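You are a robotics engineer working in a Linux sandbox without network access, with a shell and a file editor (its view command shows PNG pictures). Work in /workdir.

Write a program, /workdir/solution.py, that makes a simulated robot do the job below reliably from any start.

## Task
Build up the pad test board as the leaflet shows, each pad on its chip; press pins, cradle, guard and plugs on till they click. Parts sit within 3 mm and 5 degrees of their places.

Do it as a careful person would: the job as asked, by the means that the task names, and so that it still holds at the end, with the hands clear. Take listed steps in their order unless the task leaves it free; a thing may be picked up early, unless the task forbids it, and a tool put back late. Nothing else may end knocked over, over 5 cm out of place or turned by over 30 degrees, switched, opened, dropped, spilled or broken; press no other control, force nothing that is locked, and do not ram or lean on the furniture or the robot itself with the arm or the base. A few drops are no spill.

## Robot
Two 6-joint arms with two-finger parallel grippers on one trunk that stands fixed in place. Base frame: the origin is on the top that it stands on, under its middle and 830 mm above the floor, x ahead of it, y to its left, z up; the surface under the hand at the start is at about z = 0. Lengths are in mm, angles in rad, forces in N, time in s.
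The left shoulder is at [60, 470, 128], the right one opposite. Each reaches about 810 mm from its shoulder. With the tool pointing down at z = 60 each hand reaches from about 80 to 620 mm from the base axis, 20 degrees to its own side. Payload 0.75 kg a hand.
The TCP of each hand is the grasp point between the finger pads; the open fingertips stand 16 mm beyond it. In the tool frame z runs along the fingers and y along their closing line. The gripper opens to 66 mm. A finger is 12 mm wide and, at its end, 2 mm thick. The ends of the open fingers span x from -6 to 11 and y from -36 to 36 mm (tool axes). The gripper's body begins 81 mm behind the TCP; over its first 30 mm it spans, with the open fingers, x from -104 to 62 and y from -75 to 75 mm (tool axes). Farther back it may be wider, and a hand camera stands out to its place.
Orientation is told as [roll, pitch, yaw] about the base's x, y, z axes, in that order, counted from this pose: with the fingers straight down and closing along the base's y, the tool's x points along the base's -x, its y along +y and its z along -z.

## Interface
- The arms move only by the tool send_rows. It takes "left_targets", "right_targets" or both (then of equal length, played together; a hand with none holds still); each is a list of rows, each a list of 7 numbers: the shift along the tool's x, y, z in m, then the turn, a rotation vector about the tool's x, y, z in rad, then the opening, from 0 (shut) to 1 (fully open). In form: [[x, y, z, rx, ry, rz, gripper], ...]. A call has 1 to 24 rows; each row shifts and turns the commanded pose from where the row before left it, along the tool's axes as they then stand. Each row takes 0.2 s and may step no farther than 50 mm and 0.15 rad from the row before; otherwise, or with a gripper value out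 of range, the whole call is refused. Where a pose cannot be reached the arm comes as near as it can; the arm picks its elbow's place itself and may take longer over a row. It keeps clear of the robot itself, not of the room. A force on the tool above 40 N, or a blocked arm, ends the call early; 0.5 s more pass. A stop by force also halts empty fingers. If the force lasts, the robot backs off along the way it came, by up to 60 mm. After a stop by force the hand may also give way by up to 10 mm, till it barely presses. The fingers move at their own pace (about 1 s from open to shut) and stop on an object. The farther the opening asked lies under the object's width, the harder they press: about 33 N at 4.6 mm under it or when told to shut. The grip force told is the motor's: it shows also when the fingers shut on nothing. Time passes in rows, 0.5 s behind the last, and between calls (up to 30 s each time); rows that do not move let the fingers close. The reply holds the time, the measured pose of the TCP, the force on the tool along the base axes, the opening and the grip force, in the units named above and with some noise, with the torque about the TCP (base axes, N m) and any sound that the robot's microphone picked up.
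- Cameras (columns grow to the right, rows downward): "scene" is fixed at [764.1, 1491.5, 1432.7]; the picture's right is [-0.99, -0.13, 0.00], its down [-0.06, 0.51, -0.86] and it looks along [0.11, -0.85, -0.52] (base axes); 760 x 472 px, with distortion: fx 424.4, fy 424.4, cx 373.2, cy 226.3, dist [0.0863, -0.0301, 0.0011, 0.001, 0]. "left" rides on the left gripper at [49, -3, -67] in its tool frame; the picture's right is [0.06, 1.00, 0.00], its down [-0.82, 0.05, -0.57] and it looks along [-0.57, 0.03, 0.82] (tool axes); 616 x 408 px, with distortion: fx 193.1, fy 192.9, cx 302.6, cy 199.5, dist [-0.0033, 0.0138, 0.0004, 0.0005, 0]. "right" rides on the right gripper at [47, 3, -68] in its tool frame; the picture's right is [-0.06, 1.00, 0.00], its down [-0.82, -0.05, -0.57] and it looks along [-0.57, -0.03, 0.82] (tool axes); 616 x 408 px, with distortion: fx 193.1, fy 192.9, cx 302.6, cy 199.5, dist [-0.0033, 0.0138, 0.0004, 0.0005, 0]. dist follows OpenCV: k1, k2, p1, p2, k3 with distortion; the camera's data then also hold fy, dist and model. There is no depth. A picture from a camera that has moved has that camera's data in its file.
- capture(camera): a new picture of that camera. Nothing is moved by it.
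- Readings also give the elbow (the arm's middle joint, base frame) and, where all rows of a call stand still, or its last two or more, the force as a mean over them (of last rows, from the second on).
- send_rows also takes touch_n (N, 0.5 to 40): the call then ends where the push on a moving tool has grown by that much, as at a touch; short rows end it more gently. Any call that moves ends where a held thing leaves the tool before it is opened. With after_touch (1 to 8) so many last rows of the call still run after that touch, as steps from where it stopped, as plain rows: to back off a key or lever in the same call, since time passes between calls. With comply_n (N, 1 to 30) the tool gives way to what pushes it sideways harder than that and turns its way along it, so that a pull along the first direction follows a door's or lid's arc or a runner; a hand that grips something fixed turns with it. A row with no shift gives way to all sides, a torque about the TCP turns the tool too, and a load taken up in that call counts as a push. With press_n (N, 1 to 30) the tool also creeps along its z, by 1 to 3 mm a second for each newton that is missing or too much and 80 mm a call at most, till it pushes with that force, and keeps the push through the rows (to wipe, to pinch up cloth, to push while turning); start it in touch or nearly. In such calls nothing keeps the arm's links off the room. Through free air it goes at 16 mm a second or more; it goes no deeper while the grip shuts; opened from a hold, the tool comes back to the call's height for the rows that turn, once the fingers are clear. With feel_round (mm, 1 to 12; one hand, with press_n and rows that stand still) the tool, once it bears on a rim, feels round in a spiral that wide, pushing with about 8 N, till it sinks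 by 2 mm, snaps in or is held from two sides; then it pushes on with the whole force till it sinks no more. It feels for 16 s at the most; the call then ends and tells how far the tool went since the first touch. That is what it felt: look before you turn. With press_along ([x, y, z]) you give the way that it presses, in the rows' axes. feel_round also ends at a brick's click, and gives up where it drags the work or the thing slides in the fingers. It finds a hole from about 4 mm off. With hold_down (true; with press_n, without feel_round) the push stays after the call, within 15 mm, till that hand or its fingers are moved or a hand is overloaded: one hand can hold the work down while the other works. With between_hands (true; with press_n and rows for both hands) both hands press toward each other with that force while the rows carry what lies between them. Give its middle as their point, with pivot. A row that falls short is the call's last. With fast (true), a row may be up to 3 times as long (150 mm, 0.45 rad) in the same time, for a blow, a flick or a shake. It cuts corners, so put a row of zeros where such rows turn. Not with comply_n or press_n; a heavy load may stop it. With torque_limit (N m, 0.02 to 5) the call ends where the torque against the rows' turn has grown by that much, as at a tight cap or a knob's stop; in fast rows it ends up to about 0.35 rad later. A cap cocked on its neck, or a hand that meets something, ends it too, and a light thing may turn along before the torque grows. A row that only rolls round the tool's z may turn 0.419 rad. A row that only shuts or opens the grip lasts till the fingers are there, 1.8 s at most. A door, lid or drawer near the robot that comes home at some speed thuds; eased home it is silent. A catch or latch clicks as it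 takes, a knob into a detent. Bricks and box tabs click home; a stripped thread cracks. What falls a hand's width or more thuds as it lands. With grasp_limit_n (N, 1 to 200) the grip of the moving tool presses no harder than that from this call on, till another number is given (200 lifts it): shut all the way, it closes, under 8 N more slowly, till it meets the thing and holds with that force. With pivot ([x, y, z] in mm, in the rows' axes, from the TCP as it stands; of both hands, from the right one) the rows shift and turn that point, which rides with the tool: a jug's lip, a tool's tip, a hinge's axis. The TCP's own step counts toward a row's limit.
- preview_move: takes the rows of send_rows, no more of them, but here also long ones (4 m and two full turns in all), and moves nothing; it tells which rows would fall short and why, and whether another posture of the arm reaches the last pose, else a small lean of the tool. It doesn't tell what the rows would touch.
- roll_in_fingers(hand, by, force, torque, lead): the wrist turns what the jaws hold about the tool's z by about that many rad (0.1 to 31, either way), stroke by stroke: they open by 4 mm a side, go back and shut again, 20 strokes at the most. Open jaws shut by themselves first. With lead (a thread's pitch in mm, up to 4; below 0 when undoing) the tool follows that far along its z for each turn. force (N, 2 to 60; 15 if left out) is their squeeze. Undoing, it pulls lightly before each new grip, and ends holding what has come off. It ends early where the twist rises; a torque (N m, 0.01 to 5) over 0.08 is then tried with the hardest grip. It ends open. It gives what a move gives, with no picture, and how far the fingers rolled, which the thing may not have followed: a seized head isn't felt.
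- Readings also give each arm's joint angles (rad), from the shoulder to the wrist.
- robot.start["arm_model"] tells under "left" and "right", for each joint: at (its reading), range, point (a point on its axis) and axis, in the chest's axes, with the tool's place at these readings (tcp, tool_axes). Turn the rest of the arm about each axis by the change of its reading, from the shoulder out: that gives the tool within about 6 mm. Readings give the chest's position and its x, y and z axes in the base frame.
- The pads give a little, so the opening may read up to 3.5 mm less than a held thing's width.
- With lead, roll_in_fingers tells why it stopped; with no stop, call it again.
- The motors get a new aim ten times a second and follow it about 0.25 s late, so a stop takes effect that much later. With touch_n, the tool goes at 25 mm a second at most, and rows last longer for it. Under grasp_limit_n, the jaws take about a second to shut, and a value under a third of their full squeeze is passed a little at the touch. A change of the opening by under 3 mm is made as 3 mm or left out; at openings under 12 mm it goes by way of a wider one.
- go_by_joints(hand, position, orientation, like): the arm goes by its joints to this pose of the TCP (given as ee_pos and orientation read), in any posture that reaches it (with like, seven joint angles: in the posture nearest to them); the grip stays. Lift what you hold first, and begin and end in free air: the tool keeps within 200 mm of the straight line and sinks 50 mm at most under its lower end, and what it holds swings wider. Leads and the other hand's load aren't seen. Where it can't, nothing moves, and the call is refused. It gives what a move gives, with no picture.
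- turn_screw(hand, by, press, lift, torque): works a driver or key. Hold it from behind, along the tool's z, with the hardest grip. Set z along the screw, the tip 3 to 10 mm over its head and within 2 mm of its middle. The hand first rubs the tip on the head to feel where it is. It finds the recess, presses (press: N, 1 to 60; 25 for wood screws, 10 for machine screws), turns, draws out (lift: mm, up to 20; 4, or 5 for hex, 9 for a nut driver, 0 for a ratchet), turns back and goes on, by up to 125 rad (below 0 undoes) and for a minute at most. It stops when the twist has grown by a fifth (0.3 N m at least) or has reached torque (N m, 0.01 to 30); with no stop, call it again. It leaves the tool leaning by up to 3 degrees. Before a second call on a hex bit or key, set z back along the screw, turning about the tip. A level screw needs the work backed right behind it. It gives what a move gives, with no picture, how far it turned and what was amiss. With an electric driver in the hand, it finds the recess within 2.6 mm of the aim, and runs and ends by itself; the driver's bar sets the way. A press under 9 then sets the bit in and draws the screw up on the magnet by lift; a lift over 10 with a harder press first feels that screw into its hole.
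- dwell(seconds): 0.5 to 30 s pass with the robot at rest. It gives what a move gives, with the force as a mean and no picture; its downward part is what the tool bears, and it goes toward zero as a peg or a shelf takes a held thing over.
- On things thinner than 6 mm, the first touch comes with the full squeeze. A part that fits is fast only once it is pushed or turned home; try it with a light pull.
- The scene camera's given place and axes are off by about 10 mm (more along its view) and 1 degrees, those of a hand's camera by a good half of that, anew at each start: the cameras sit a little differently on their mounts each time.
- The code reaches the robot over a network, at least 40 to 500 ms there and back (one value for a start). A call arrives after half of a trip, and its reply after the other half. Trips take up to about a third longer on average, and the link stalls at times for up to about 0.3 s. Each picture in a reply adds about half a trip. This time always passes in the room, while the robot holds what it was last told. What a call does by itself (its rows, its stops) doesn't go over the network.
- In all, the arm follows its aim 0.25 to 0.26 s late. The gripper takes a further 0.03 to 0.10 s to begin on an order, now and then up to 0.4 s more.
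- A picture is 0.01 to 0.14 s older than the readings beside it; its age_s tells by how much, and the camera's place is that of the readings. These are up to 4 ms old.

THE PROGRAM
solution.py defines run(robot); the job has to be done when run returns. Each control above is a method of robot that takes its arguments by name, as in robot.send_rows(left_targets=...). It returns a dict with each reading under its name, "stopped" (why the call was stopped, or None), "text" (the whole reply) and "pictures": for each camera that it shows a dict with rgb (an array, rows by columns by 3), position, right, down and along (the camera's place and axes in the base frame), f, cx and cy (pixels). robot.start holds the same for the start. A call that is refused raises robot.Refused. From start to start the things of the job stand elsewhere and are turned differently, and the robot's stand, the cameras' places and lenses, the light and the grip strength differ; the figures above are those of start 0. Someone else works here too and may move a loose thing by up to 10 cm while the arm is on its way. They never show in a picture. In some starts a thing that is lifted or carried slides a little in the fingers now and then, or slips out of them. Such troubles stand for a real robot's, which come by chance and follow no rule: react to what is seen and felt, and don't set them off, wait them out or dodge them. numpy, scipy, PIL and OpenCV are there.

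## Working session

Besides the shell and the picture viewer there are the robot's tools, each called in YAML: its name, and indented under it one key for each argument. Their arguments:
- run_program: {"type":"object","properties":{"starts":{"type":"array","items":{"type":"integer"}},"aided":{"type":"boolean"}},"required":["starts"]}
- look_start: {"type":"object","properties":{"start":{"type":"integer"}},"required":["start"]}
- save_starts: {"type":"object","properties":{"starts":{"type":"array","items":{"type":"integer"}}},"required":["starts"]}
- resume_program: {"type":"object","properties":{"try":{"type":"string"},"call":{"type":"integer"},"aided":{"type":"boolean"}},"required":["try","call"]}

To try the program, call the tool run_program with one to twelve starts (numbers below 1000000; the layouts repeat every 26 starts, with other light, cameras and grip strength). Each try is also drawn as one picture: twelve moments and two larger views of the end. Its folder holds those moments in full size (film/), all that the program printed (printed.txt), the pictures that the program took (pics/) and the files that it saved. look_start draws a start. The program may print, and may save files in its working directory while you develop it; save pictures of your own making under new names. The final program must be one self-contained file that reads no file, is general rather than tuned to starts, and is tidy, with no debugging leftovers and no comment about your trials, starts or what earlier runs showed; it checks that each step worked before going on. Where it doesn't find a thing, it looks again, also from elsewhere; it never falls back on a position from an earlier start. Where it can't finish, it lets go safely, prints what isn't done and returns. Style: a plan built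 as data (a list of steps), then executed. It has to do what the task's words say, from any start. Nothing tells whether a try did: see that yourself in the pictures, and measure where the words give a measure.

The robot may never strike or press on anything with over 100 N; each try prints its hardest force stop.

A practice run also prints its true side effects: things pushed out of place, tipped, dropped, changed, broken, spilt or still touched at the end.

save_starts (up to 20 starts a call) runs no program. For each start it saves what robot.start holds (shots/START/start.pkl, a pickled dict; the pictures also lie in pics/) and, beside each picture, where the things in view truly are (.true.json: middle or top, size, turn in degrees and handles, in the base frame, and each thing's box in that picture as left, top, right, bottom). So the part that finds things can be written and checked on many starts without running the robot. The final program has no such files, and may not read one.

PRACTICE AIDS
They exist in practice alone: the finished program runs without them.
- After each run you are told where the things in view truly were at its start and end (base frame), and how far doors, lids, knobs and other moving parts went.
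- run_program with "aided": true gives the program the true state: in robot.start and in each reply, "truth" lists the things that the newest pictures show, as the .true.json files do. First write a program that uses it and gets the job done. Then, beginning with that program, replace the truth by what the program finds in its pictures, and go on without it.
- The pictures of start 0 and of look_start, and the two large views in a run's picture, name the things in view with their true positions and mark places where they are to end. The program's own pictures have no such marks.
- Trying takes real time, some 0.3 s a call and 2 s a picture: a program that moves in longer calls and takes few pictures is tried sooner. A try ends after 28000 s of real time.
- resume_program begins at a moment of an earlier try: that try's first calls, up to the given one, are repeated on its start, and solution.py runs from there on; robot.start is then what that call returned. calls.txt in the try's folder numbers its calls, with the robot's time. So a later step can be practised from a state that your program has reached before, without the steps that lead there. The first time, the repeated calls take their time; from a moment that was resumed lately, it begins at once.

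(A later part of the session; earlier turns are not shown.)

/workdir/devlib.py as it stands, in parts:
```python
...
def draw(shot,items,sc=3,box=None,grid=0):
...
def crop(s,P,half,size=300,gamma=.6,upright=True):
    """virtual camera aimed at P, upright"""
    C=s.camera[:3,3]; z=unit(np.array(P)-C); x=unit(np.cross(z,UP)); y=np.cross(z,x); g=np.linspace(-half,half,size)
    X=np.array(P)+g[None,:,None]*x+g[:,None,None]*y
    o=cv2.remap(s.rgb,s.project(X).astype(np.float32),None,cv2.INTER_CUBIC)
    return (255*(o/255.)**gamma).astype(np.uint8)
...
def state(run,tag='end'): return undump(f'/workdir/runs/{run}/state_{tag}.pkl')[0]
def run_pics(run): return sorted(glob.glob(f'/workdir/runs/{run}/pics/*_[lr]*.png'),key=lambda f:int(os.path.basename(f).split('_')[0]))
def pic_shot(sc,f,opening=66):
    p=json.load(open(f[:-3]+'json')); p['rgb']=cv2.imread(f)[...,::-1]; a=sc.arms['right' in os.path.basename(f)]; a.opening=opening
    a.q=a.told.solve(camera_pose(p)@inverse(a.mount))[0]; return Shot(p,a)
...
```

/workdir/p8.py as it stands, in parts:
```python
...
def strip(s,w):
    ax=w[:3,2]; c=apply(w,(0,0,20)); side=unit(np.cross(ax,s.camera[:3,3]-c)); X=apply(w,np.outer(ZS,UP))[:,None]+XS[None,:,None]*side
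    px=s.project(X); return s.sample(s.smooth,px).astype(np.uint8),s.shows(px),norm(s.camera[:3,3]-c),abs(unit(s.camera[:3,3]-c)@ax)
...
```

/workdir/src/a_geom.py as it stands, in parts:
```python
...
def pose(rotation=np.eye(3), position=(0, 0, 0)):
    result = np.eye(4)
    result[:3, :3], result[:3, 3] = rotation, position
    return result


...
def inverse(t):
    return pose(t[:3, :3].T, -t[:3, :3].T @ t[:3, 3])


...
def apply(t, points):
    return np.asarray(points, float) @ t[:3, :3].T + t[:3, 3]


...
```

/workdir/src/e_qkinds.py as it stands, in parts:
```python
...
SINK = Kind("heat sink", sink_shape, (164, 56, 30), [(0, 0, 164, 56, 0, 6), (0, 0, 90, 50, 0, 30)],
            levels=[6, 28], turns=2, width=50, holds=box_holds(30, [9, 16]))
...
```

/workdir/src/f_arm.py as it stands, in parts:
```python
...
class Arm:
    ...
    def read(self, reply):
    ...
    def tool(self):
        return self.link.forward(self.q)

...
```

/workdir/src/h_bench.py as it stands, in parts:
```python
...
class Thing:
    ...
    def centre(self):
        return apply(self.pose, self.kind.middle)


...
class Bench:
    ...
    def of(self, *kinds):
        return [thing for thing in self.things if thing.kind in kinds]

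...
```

View /workdir/v/a.png

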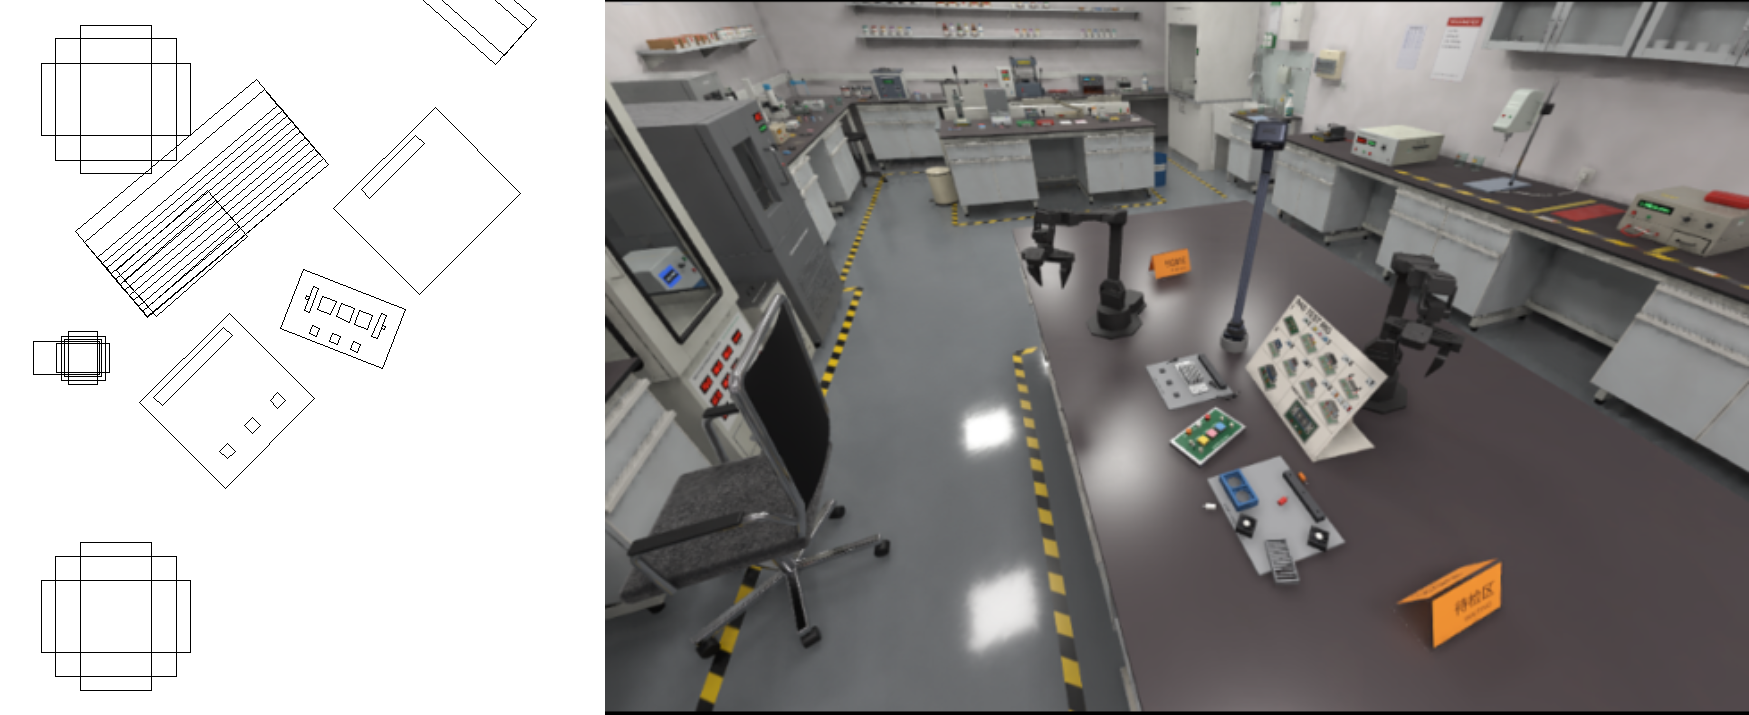

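```bash
cd /workdir && awk '/^== \[18\]/{p=1} p' runs/059_start2624/printed.txt | cut -c1-170 | head -20; echo; awk '/^== \[8\]/{p=1} /^== \[9\]/{p=0} p' runs/059_start2605/printed.txt | cut -c1-170;  awk '/^== \[17\]/{p=1} /^== \[18\]/{p=0} p' runs/059_start2605/printed.txt | cut -c1-170 | tail -22
```

```text
== [18] put the leaflet back call 1463 t=2855
  #1476 leaflet 0.74 700 [-2.64 -3.98 0 0 0 0.3]
  #1476 way 25.00 [118 245 129] [-1.06 -0.84 2.27 0.18 1.09 1.91]
  #1481 gripped 2.60 [-1.5 -1.8 6.5]
  #1488 STOPPED left stopped in row 3 (left hand): the force on the tool passed its limit at 40 N (the readings are from after the stop); the commanded pose is n [0 1.6 2
  #1493 set 5.80 [2.8 0.3 -7.2] [1.37 0.61 56]
  #1505 leaflet 0.23 699 [-19 24 -0 -0 0 -0.64]
  #1556 leaflet 0.46 577 [5.28 2.52 0 0 0 0.36]
  #1556 way 25.00 [106 223 129] [1.22 -0.79 2.21 -0.36 1.4 -0.6]
  #1561 gripped 2.70 [-1.1 3.5 2.6]
  #1572 set 2.60 [-1.2 1.1 2.2] [-0.66 -0.36 -3.37]
  #1584 leaflet 0.68 579 [-11 8.43 -0.01 -0.02 0 -1.51]
  #1586 ok 135s cpu 11s
== [19] take the hands away call 1586 t=3146
  #1586 ok 0s cpu 0s
The board is built up.
--------------------------------------------------------------------------------------------------------------------------------------------------------------------------

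== [8] press the second pin in call 654 t=1166
  #656 move pin Move right 3.99 True
  #665 approach pin [0.74 0.29 0.12 0.11]
  #665 then Move 3.93 True
  #672 at -0.42 [-0.14 0.59 0.4] 22.85 25 [2.5 -5.2 0.6]
  #673 shut 12.60
  #681 held 0.88 0.88 108 [1.4 0.59 0.18 0.47 -4.74 -0] [1.42 0.59 0.19 0.46 -4.78 -0]
  #681   taken  [0.47 0.49 0.62 0.47 -4.74 -0]
  #684 held 0.83 0.83 218 [1.23 0.55 -0.62 0.45 0.3 0] [1.23 0.55 -0.62 0.44 0.32 0]
  #684   taken  [0.34 0.45 -0.19 0.45 0.3 0]
  #684 board 0.27 417 [-1.54 -1.73 -1.34 -1 0.67 0.04]
press the second pin in: the board isn't where it was
  #720 again board [0.57 0.57 0.32 0.38 0.38 0.31] 1319 [-3.25 -0.71 0 -0 -0 0.82]
  #720 again heat sink tray [0.86 0.86 0.24 0.51] 296 [0.95 -0.4 0 0 0 0.14]
  #720 again fan tray [0.75 0.75 0.39 0.41 0.37 0.24] 525 [0.1 -0.34 -0 0 -0 0.03]
  #731 move pin Move left 0.78 True
  #739 approach pin [0.81 0.06]
  #739 then Move 0.76 True
  #746 at -0.55 [0.45 -0.08 0.85] 27.02 25 [-2.8 5.9 1.7]
  #747 shut 12.60
  #752 held 0.88 0.88 109 [-1.18 -0.07 0.34 -0.08 1.95 -0] [-1.19 -0.07 0.34 -0.08 1.97 -0]
  #752   taken  [-0.35 -0.07 -0.05 -0.08 1.95 -0]
  #755 held 0.89 0.89 218 [-1.16 -0.07 0.36 -0.08 1.84 -0] [-1.16 -0.07 0.36 -0.08 1.84 -0]
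  #755   taken  [-0.34 -0.07 -0.03 -0.08 1.84 -0]
  #755 board 0.46 1193 [0.06 0.03 0.48 0.18 0.07 -0.13]
  #768 over [-0.58 -2.41 5.52]
press the second pin in: the pin can't be held over its place
  #780 move pin Move left 0.77 True
  #789 approach pin [0.71]
  #789 then Move 0.75 True
  #795 at -0.37 [-0.53 0.27 0.01] 42.82 25 [-1.7 1.9 4.4]
  #796 shut 12.60
  #802 held 0.86 0.86 105 [0.88 -0.28 -0.24 -0.2 -1.09 -0] [0.9 -0.28 -0.24 -0.2 -1.14 -0]
  #802   taken  [0.3 -0.22 0.19 -0.2 -1.09 -0]
  #805 held 0.85 0.85 210 [1 -0.27 -0.26 -0.25 -1.3 -0] [1.01 -0.29 -0.27 -0.3 -1.31 -0]
  #805   taken  [0.35 -0.21 0.23 -0.25 -1.3 -0]
  #805 board 0.46 1334 [0.81 0.53 0.28 0.13 -0.17 0.21]
  #817 over [-0.33 -0.29 5.79]
press the second pin in: the pin can't be held over its place
  #829 move pin Move left 0.77 True
  #838 approach pin [0.68 0.21]
  #838 then Move 0.76 True
  #846 at -0.67 [-0.72 -0.29 0.25] 42.65 25 [-1.1 7.3 5.2]
  #847 shut 12.60
  #853 held 0.82 0.83 106 [1 -0.14 -0.43 -0.12 -0.94 -0] [1.02 -0.14 -0.45 -0.12 -0.88 -0]
  #853   taken  [0.34 -0.1 0.07 -0.12 -0.94 -0]
  #856 held 0.82 0.82 212 [1.09 -0.12 -0.44 -0.12 -1.13 -0] [1.1 -0.14 -0.45 -0.17 -1.11 -0]
  #856   taken  [0.38 -0.08 0.1 -0.12 -1.13 -0]
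  #856 board 0.75 1328 [-0.28 -0.18 -1.06 -0.01 -0.33 0]
  #860 over [-0.56 -0.2 -0.91]
  #862 over [0.19 0.17 -0.6]
  #873 in [0 0] 4.45 [0.12 -0.59 4.45]
  #877 TEXT left heard: snap
  #877 pushed -0.05 1 [0.8 -1.8 13] [-0.18 0.11 -0.05]
  #887 board 0.78 1481 [-0.33 0.05 0.71 -0.27 0.44 -0.1]
  #887 mounted 0.79 0.85 251 [0.51 -0.19 0.09 -0.39 -0.07 0]
  #887 ok 196s cpu 25s
  #1650 move orange plug Move right 1.78 True
  #1658 approach orange plug [0.64]
  #1658 then Move 2.67 True
  #1675 at 3.17 [2.43 -0.51 -2.09] 40.70 24.60 [1.2 24 1.3]
  #1676 shut 11.50
  #1682 held 0.72 0.72 113 [-1.68 0.16 -1.19 0.14 5.75 -0] [-1.75 0.16 -1.19 0.15 5.96 0]
  #1682   taken  [-0.73 0.13 -1.66 0.14 5.75 -0]
  #1685 held 0.73 0.73 224 [-1.8 0.14 -1.21 0.19 6.13 0] [-1.79 0.14 -1.25 0.2 6.41 -0]
  #1685   taken  [-0.78 0.11 -1.71 0.19 6.13 0]
  #1685 board 0.60 812 [0.69 0.84 0.1 0.33 -0.05 -0.76]
  #1693 over [-0.45 -0.02 -0.08]
  #1703 over [-0.2 -0.1 -0.28]
  #1710 in [0 0] -0.30 [-1.88 2.42 -0.3]
  #1719 STOPPED right stopped in row 2 (right hand): the force on the tool passed its limit at 40 N (the readings are from after the stop); the commanded pose is  [-3.6 -
  #1719 pushed -0.76 0 [-3.6 -3.2 1.7] [-1.77 2.8 -0.76]
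  #1729 TEXT right heard: snap
  #1729 pushed -1.97 1 [16 14 19] [-1.85 2.38 -1.97]
  #1739 board 0.77 779 [-0.74 0.46 -0.78 -0.64 -0.1 0.68]
  #1739 mounted 0.00 0.37 0 [0 0 0 0 0 0]
  #1739 ok 86s cpu 8s
== [] lay down what is held call 1739 t=2851
  #1739 ok 0s cpu 0s
```

```bash
cd /workdir && grep -E "^#(75[5-9]|76[0-8]|80[5-9]|81[0-7]) " runs/059_start2605/trace.txt | cut -c1-150; awk '/^== \[7\]/{p=1} /^== \[8\]/{p=0} p' runs/059_start2605/printed.txt | cut -c1-170; cat vv.py; ls runs/059_start2605/pics | tr '\n' ' ' | cut -c1-100
```

```text
#755 settle [-0.74 0.45 10] [-0.03 0.1 -0.29] [0.06 17 -0.05 -0.44 -0.99 -0.97] [4.8 -1.7 3.9]
#756 settle [-1.09 0.05 6.27] [0.02 -0.37 -0.04] [0.18 26 -2.7 -3.83 -6.29 -5.83] [-18 12 5.8]
#757 settle [-0.92 -0.58 6.2] [0.22 -0.41 0.04] [0.1 27 2.49 -4.89 -6.29 -6.63] [-15 11 8]
#758 settle [-0.5 -1.09 5.92] [0.47 -0.29 -0.06] [0.53 16 6.1 -6.18 -6 -4.48] [7.7 -3 9.3]
#759 settle [-0.16 -1.6 5.92] [0.77 0.04 0.18] [0.04 9.03 7.77 -5.6 -6.53 -1.09] [-0.9 1.9 7.5]
#760 settle [-0.23 -2.12 5.92] [0.74 0.01 -0.17] [-0.55 8.84 3.73 -6.79 -2.74 3.97] [14 -6.1 10]
#761 settle [-0.23 -2.31 5.82] [0.74 0.01 -0.17] [-0.64 27 2.87 -7.52 -1.51 3.94] [3.5 -0.9 11]
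#762 settle [-0.21 -2.42 5.82] [0.74 0.01 -0.29] [-0.44 28 -0.63 -8.21 1.36 4.5] [2.2 -0.6 13]
#763 settle [-0.33 -2.51 5.74] [0.47 0.3 -0.16] [-2.47 28 1.24 -4.93 1.77 3.91] [-14 8.2 11]
#764 settle [-0.34 -2.6 5.64] [0.47 0.3 -0.04] [-3.97 26 7.01 -3.9 -1.07 1.7] [-3.3 1.7 14]
#765 settle [-0.3 -2.63 5.63] [0.35 0.18 -0.32] [-4.45 17 8.03 -1.85 -3.85 -2.86] [13 -8.3 15]
#766 settle [-0.29 -2.74 5.63] [0.35 0.18 -0.38] [-4.59 11 9.17 -1.4 -4.3 -6.58] [11 -7.8 13]
#767 settle [-0.36 -2.64 5.64] [0.59 0.44 -0.46] [-4.38 12 4.26 -2.38 -1.31 -2.14] [14 -10 14]
#768 settle [-0.58 -2.41 5.52] [0.88 0.18 -0.87] [-3.39 29 0.09 -9.19 5.41 3.09] [-0.7 -2.8 16]
#805 settle [3.77 -0.55 11] [0.52 -0.08 0.06] [1.28 14 0.73 -3.96 0.89 2.47] [2.8 -1.1 4.5]
#806 settle [0.15 -0.84 6.77] [0.16 -0.11 0.19] [2.7 7.46 7.46 -2.37 -6.9 1.67] [2.1 -1.1 4.3]
#807 settle [1.4 -2.08 6.26] [0.54 0.21 -0.41] [3.05 4.42 8.51 -7.56 -4.55 3.9] [6.7 -3 9]
#808 settle [1.59 -2.79 5.97] [0.85 0.37 -0.78] [-0.07 23 3.91 -7.75 10 3.94] [5.6 -4.2 13]
#809 settle [1.66 -3.06 6.06] [0.82 0.46 -0.79] [-3.73 23 2.68 -6.19 9.08 -0.05] [0.7 -0.5 12]
#810 settle [1.35 -2.82 6.08] [0.72 0.75 -0.01] [-4.23 23 1.85 -4.99 8.26 -0.97] [-3.3 0.5 9.9]
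#811 settle [1.23 -2.65 5.98] [0.78 0.45 -0.45] [-3.42 23 0.7 -6.53 7.86 3.44] [-3.5 1.3 10]
#812 settle [0.7 -2.49 5.86] [0.69 0.29 -0.57] [-3.9 24 0.45 -4.1 7.03 -4.79] [-2.1 0.8 12]
#813 settle [0.44 -2.09 5.87] [0.54 0.53 0.02] [-4.11 24 0.6 -1.23 5.78 -3.25] [-2.4 0.2 12]
#814 settle [0.31 -1.49 5.89] [0.51 0.39 0.13] [-3.24 24 0.87 -2.57 3.96 -2.53] [-3.3 0.1 13]
#815 settle [-0.09 -1 5.8] [0.51 -0.12 -0.16] [0.16 23 2.55 -6.1 0.38 3.45] [-4.9 2.6 13]
#816 settle [-0.33 -0.39 5.79] [0.22 -0.1 0.3] [0.8 24 5.26 -1.44 -7.98 -4.26] [-6 3.6 14]
#817 settle [-0.33 -0.29 5.79] [0.22 -0.1 0.3] [0.65 25 2.21 -1.06 -4.13 -4.92] [-3.3 2.7 17]
== [7] press the first pin in call 598 t=1081
  #600 move pin Move right 0.66 True
  #608 approach pin [0.68 0.01]
  #608 then Move 0.72 True
  #617 at -0.48 [0.23 -0.27 0.57] 15.83 25 [0.2 -6 -0.6]
  #618 shut 12.60
  #624 held 0.87 0.88 109 [-0.09 0.22 -0.03 0.24 0.01 0] [-0.08 0.22 -0.03 0.23 -0.02 0]
  #624   taken  [-0.03 0.18 -0.06 0.24 0.01 0]
  #627 held 0.89 0.89 220 [-0.11 0.22 -0.05 0.27 0.07 0] [-0.11 0.24 -0.04 0.36 0.05 0]
  #627   taken  [-0.03 0.18 -0.08 0.27 0.07 0]
  #627 board 0.73 754 [-1.01 -0.25 1.43 0.54 0.16 -0.21]
  #628 over [0.07 -0.54 0.25]
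  #630 over [-0.04 -0.23 0.37]
  #640 in [0 0] 4.92 [0.08 0.19 4.92]
  #644 TEXT right heard: snap
  #644 pushed -0.45 1 [-2.3 -1 12] [0.23 0.31 -0.45]
  #654 board 0.73 720 [0.17 0.33 -0.26 0.11 -0.09 0.05]
  #654 mounted 0.77 0.85 247 [-0.22 -0.64 -0.25 -0.76 -0.42 0]
  #654 ok 41s cpu 7s
from devlib import *
# usage: vv.py run call [call...]  -> v/vv.png   (raw and fitted crops)
V=undump(glob.glob(f'runs/{sys.argv[1]}/views.pkl')[0]); T=[]
for call,kind,where,shots in V:
    if str(call) in sys.argv[2:]:
        for s in shots[-int(os.environ.get('N',1)):]:
            c=s.project(apply(where,kind.middle)); d=norm(s.camera[:3,3]-apply(where,kind.middle)); h=int(np.clip(max(kind.size)*float(os.environ.get('Z',.8))*193/d+10,30,200))
            box=(int(np.clip(c[0]-h,0,616-2*h)),int(np.clip(c[1]-h,0,408-2*h))); box=(*box,box[0]+2*h,box[1]+2*h)
            s.blockers=[]; s.rgb=(255*(s.rgb/255)**float(os.environ.get('G',1))).astype(np.uint8)
            T.append(np.vstack([cv2.resize(zoom(s.rgb,box,4,0),(330,330)),cv2.resize(draw(s,[(kind.shape,where)],330/(2*h) ,box),(330,330))]))
cv2.imwrite('v/vv.png',np.hstack(T)[...,::-1])
000_left.json 000_left.png 000_right.json 000_right.png 000_scene.json 000_scene.png 009_left.json 0
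```

```bash
cd /workdir && cat > pv.py <<'E'
from devlib import *
# pv.py run call... : crops of the board in the pictures taken at (or before) these calls
run=sys.argv[1]; sc=state(run,os.environ.get('S','end')); F=run_pics(run); T=[]
P=np.array(eval(os.environ['P'])) if 'P' in os.environ else apply(sc.board.pose,(0,0,35))
for c in sys.argv[2:]:
    f=[f for f in F if int(os.path.basename(f).split('_')[0])<=int(c)+1][-1]; s=pic_shot(sc,f); o=crop(s,P,float(os.environ.get('H',120)),420,float(os.environ.get('G',.8)))
    cv2.putText(o,os.path.basename(f),(5,15),0,.5,(255,255,0)); T.append(o)
T+=[0*T[0]]*(-len(T)%4 if len(T)>4 else 0)
cv2.imwrite('v/vv.png',np.vstack([np.hstack(T[i:i+4]) for i in range(0,len(T),4)])[...,::-1])
E
python pv.py 059_start2605 650 654 681 684 755 805 856 887
```

```text
(no output)
```

View /workdir/v/vv.png

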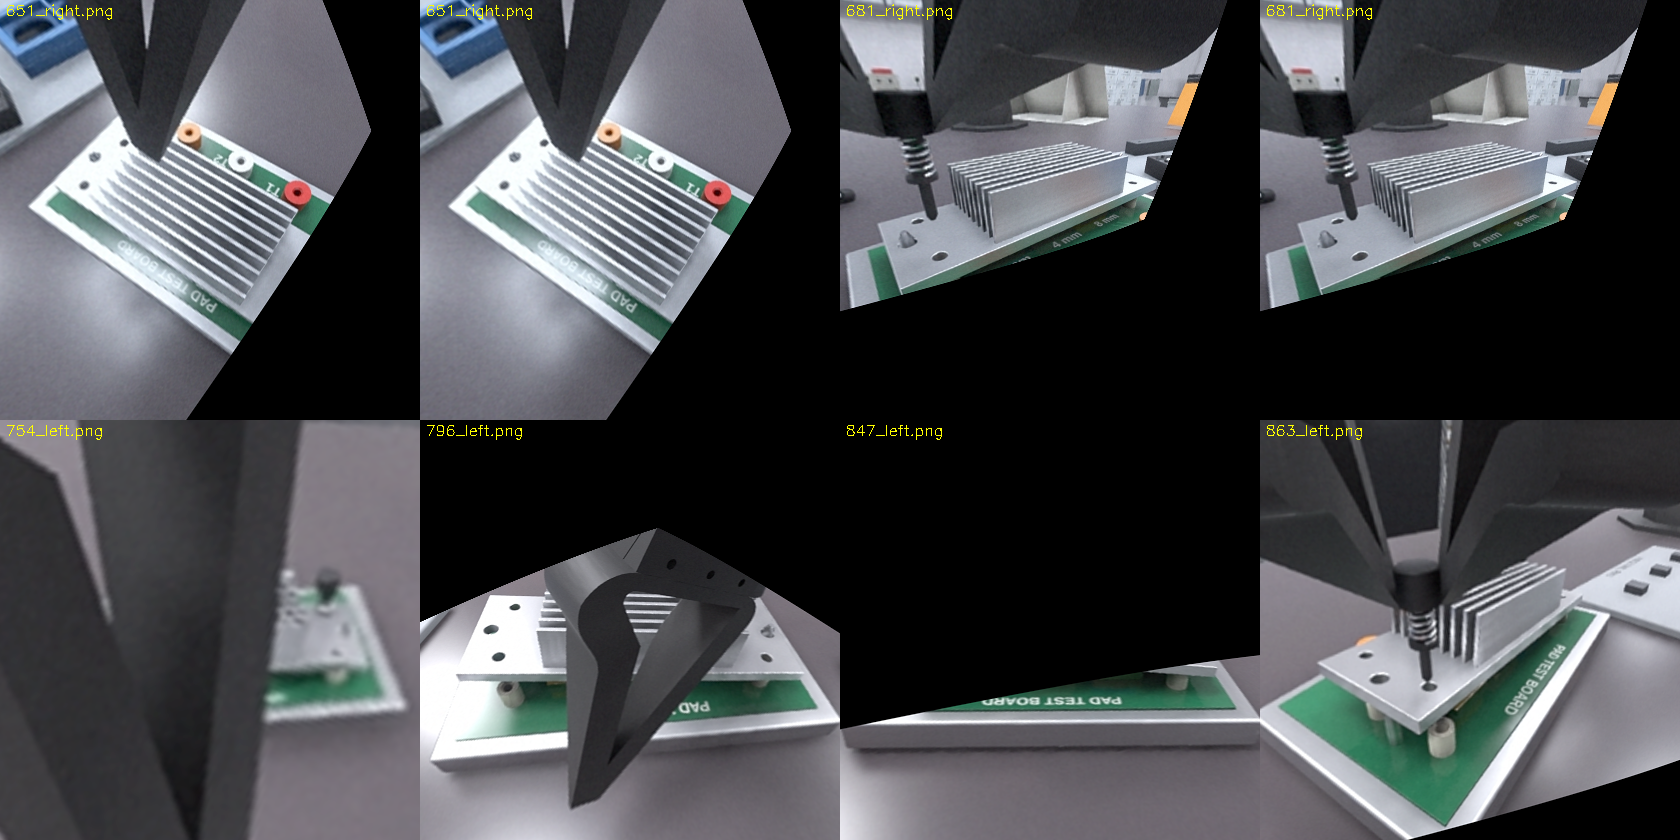

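```bash
cd /workdir && sed -n 650,656p runs/059_start2605/calls.txt | cut -c1-120; python - <<'E'
s=open('/workdir/pv.py').read()
s=s.replace("f=[f for f in F if int(os.path.basename(f).split('_')[0])<=int(c)+1][-1];","f=file_at(run,int(c));").replace("os.path.basename(f),(5","c,(5")
open('/workdir/pv.py','w').write(s)
open('/workdir/devlib.py','a').write('''def file_at(run,call):
    caps=[i+1 for i,l in enumerate([l for l in open(f'/workdir/runs/{run}/calls.txt') if l[0].isdigit() or l.strip()[:1].isdigit()]) if 'capture' in l]
    F=[f for f in run_pics(run) if not os.path.basename(f).startswith('000')]
    return F[max(sum(c<=call for c in caps)-1,0)]
''')
E
python pv.py 059_start2605 650 654 662 665 681 684 755 856
```

```text
650 1164.1 s dwell
651 1164.2 s capture
652 1165.3 s send_rows
653 1166.5 s dwell
654 1166.6 s capture
655 1172.3 s send_rows
656 1173.6 s send_rows
```

View /workdir/v/vv.png

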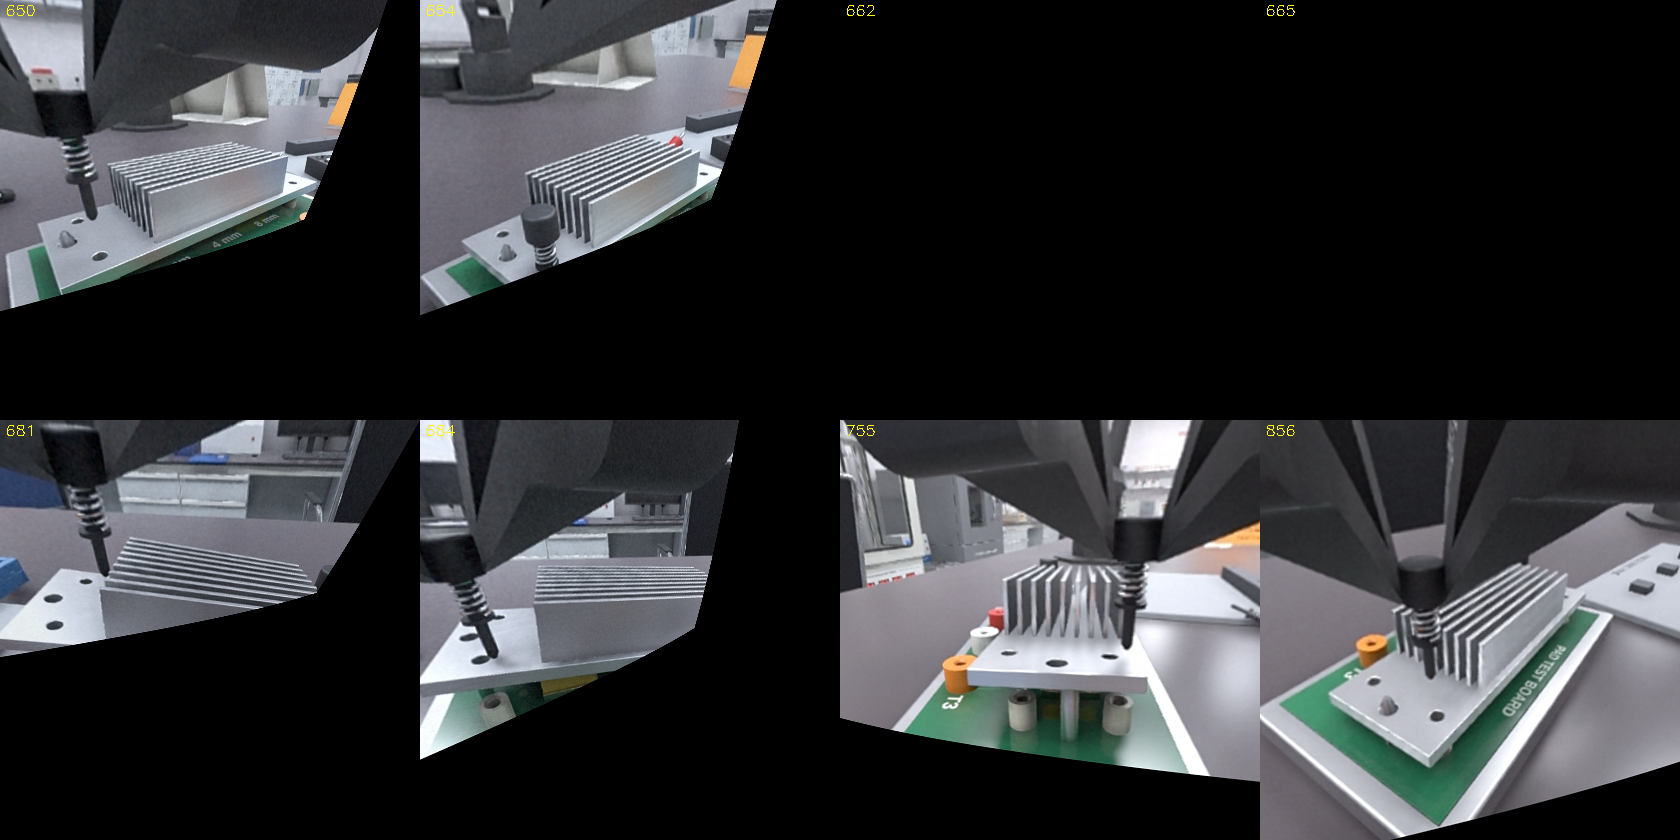

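```bash
cd /workdir && sed -n 644,684p runs/059_start2605/calls.txt | tr '\n' ';'; echo; grep -E "^#(6[3-7][0-9]) " runs/059_start2605/trace.txt | cut -c1-150; python - <<'E'
from devlib import *
sc=state('059_start2605',8)
for t in sc.things:
    if t.kind.holds: print(t.kind.name,t.centre.round(),apply(inverse(sc.board.pose),t.centre).round())
for c in (627,651,654,662,665,681):
    s=pic_shot(sc,file_at('059_start2605',c)); print(c,apply(inverse(sc.board.pose),s.tool[:3,3]).round(),(sc.board.pose[:3,:3].T@s.tool[:3,2]).round(2))
s=[pic_shot(sc,file_at('059_start2605',c)) for c in (627,651,654)]
cv2.imwrite('v/vv.png',np.hstack([draw(x,[(SINK.shape,sc.of(SINK)[0].pose)],2,(150,0,450,260)) for x in s])[...,::-1])
E
```

```text
644 1156.3 s send_rows;645 1157.5 s send_rows;646 1158.5 s send_rows;647 1160.5 s send_rows;648 1161.5 s send_rows;649 1163.0 s send_rows;650 1164.1 s dwell;651 1164.2 s capture;652 1165.3 s send_rows;653 1166.5 s dwell;654 1166.6 s capture;655 1172.3 s send_rows;656 1173.6 s send_rows;657 1181.3 s send_rows;658 1186.8 s send_rows;659 1189.2 s send_rows;660 1190.2 s send_rows;661 1191.4 s dwell;662 1191.5 s capture;663 1192.8 s send_rows;664 1194.0 s dwell;665 1194.1 s capture;666 1197.3 s send_rows;667 1198.8 s send_rows;668 1199.8 s send_rows;669 1200.8 s send_rows;670 1201.9 s send_rows;671 1203.0 s send_rows;672 1204.0 s send_rows;673 1205.2 s send_rows;674 1207.1 s send_rows;675 1213.0 s send_rows;676 1218.4 s send_rows;677 1223.8 s send_rows;678 1227.3 s send_rows;679 1228.3 s send_rows;680 1229.5 s dwell;681 1229.6 s capture;682 1233.8 s send_rows;683 1234.9 s dwell;684 1235.1 s capture;
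#630 settle [-0.04 -0.23 0.37] [-0.16 0.01 -0.66] [-0.93 13 -2.07 1.45 1.28 -4.31] [-5.2 -2.9 2.8]
#631 lower [-0.04 -0.08 15] [-0.39 0.18 -0.85] 0 [1.7 0.9 4]
#632 lower [0.05 0.1 13] [-0.61 -0.09 -0.69] 0 [-6.8 -4.1 4.4]
#633 lower [-0.02 0.2 12] [-0.47 -0.18 -0.64] 0 [-1.1 -0.5 4.6]
#634 lower [0.08 0.06 11] [-0.27 -0.33 -0.46] 1.92 [0.4 0.8 6.2]
#635 lower [-0.02 0.25 9.2] [-0.22 -0.36 -0.16] 3.04 [5.9 4.7 7.2]
#636 lower [0.06 0.3 8.29] [-0.58 0.04 -0.42] 1.81 [0.3 0.6 7.3]
#637 lower [0.24 0.08 6.68] [-0.13 -0.28 -0.1] 2.92 [0.9 0.3 6.6]
#638 lower [0.17 0.24 6.2] [-0.2 -0.37 0.02] 2.19 [-0.8 -1.2 7.8]
#639 lower [0.11 0.18 5.21] [-0.39 -0.31 -0.04] 4.42 [5.4 2.4 11]
#640 lower [0.08 0.19 4.92] [-0.53 -0.35 -0] 5.32 [4.7 2 12]
#641 lower [0.05 0.16 4.94] [-0.48 -0.52 0.04] 0 [-16 -9.4 5.6]
#642 lower [0.03 0.23 4.86] [-0.56 -0.68 0.1] 3.50 [-7.4 -4.6 10]
#643 lower [0.24 0.21 4.65] [-0.7 -0.5 -0.13] 6.60 [-2.4 -2.3 11]
#644 lower [0.23 0.31 -0.45] [-0.43 -0.77 0.08] 9.02 [-2.3 -1 12]
#667 settle [1.6 -1.83 35] [0.24 -0.2 0.22] [-1.75 9.1 -3.91 -1.4 -1.96 2.1] [0.6 -9.5 1.8]
#668 settle [-0.55 0.48 19] [0.16 -0.09 -0.08] [2.12 12 9.24 -2.88 -5.73 4.66] [1.7 0.4 6.5]
#669 settle [-0.5 0.56 11] [0.23 0.08 -0.19] [-0.55 13 8.36 -3.23 -6.43 5.93] [-0.2 -0.1 7.3]
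#670 settle [-0 0.48 5.14] [0.23 0.07 0.26] [-2.6 12 8.26 -3.26 -5.92 2.43] [-2.6 0.3 7.1]
#671 settle [0.75 1.29 2.37] [-0.14 0.14 -0.02] [1.15 14 6.36 0.67 -2 2.47] [-1.9 2.2 5.5]
#672 settle [0.35 -0.48 -0.42] [0.43 -0.02 0.3] [3.32 13 2.4 1.27 -0.28 4.07] [2.5 -5.2 0.6]
cradle [590. 119.  19.] [205. -77.  19.]
guard [732. 235.  12.] [ 378. -139.   12.]
fan [575. 270.  19.] [327.  13.  18.]
fan [496. 153.  18.] [186.  21.  17.]
red plug [431. 172.  15.] [168.  86.  13.]
orange plug [643. 262.  15.] [355. -48.  15.]
pin [ 101. -217.   15.] [-336.  166.   14.]
pin [213. -21.  14.] [-110.  172.   12.]
pin [  7. -94.   9.] [-279.  310.    7.]
white plug [587. 351.  14.] [402.  45.  13.]
blue pad [388. -41.  29.] [-36.  12.  29.]
pink pad [407. -10.  30.] [-0. 12. 30.]
yellow pad [426.  21.  28.] [36. 12. 28.]
heat sink [407. -10.  47.] [-0. 12. 47.]
pin [388. -76.  44.] [-66.  -6.  44.]
627 [-67. -16. 100.] [ 0.15  0.85 -0.51]
651 [-69. -40. 131.] [ 0.16  0.85 -0.49]
654 [-112.  -30.  132.] [ 0.17  0.85 -0.49]
662 [-355.  223.   75.] [ 0.36 -0.15 -0.92]
665 [-375.  181.   78.] [ 0.36 -0.14 -0.92]
681 [ 31.  28. 126.] [ 0.32 -0.81 -0.5 ]
```

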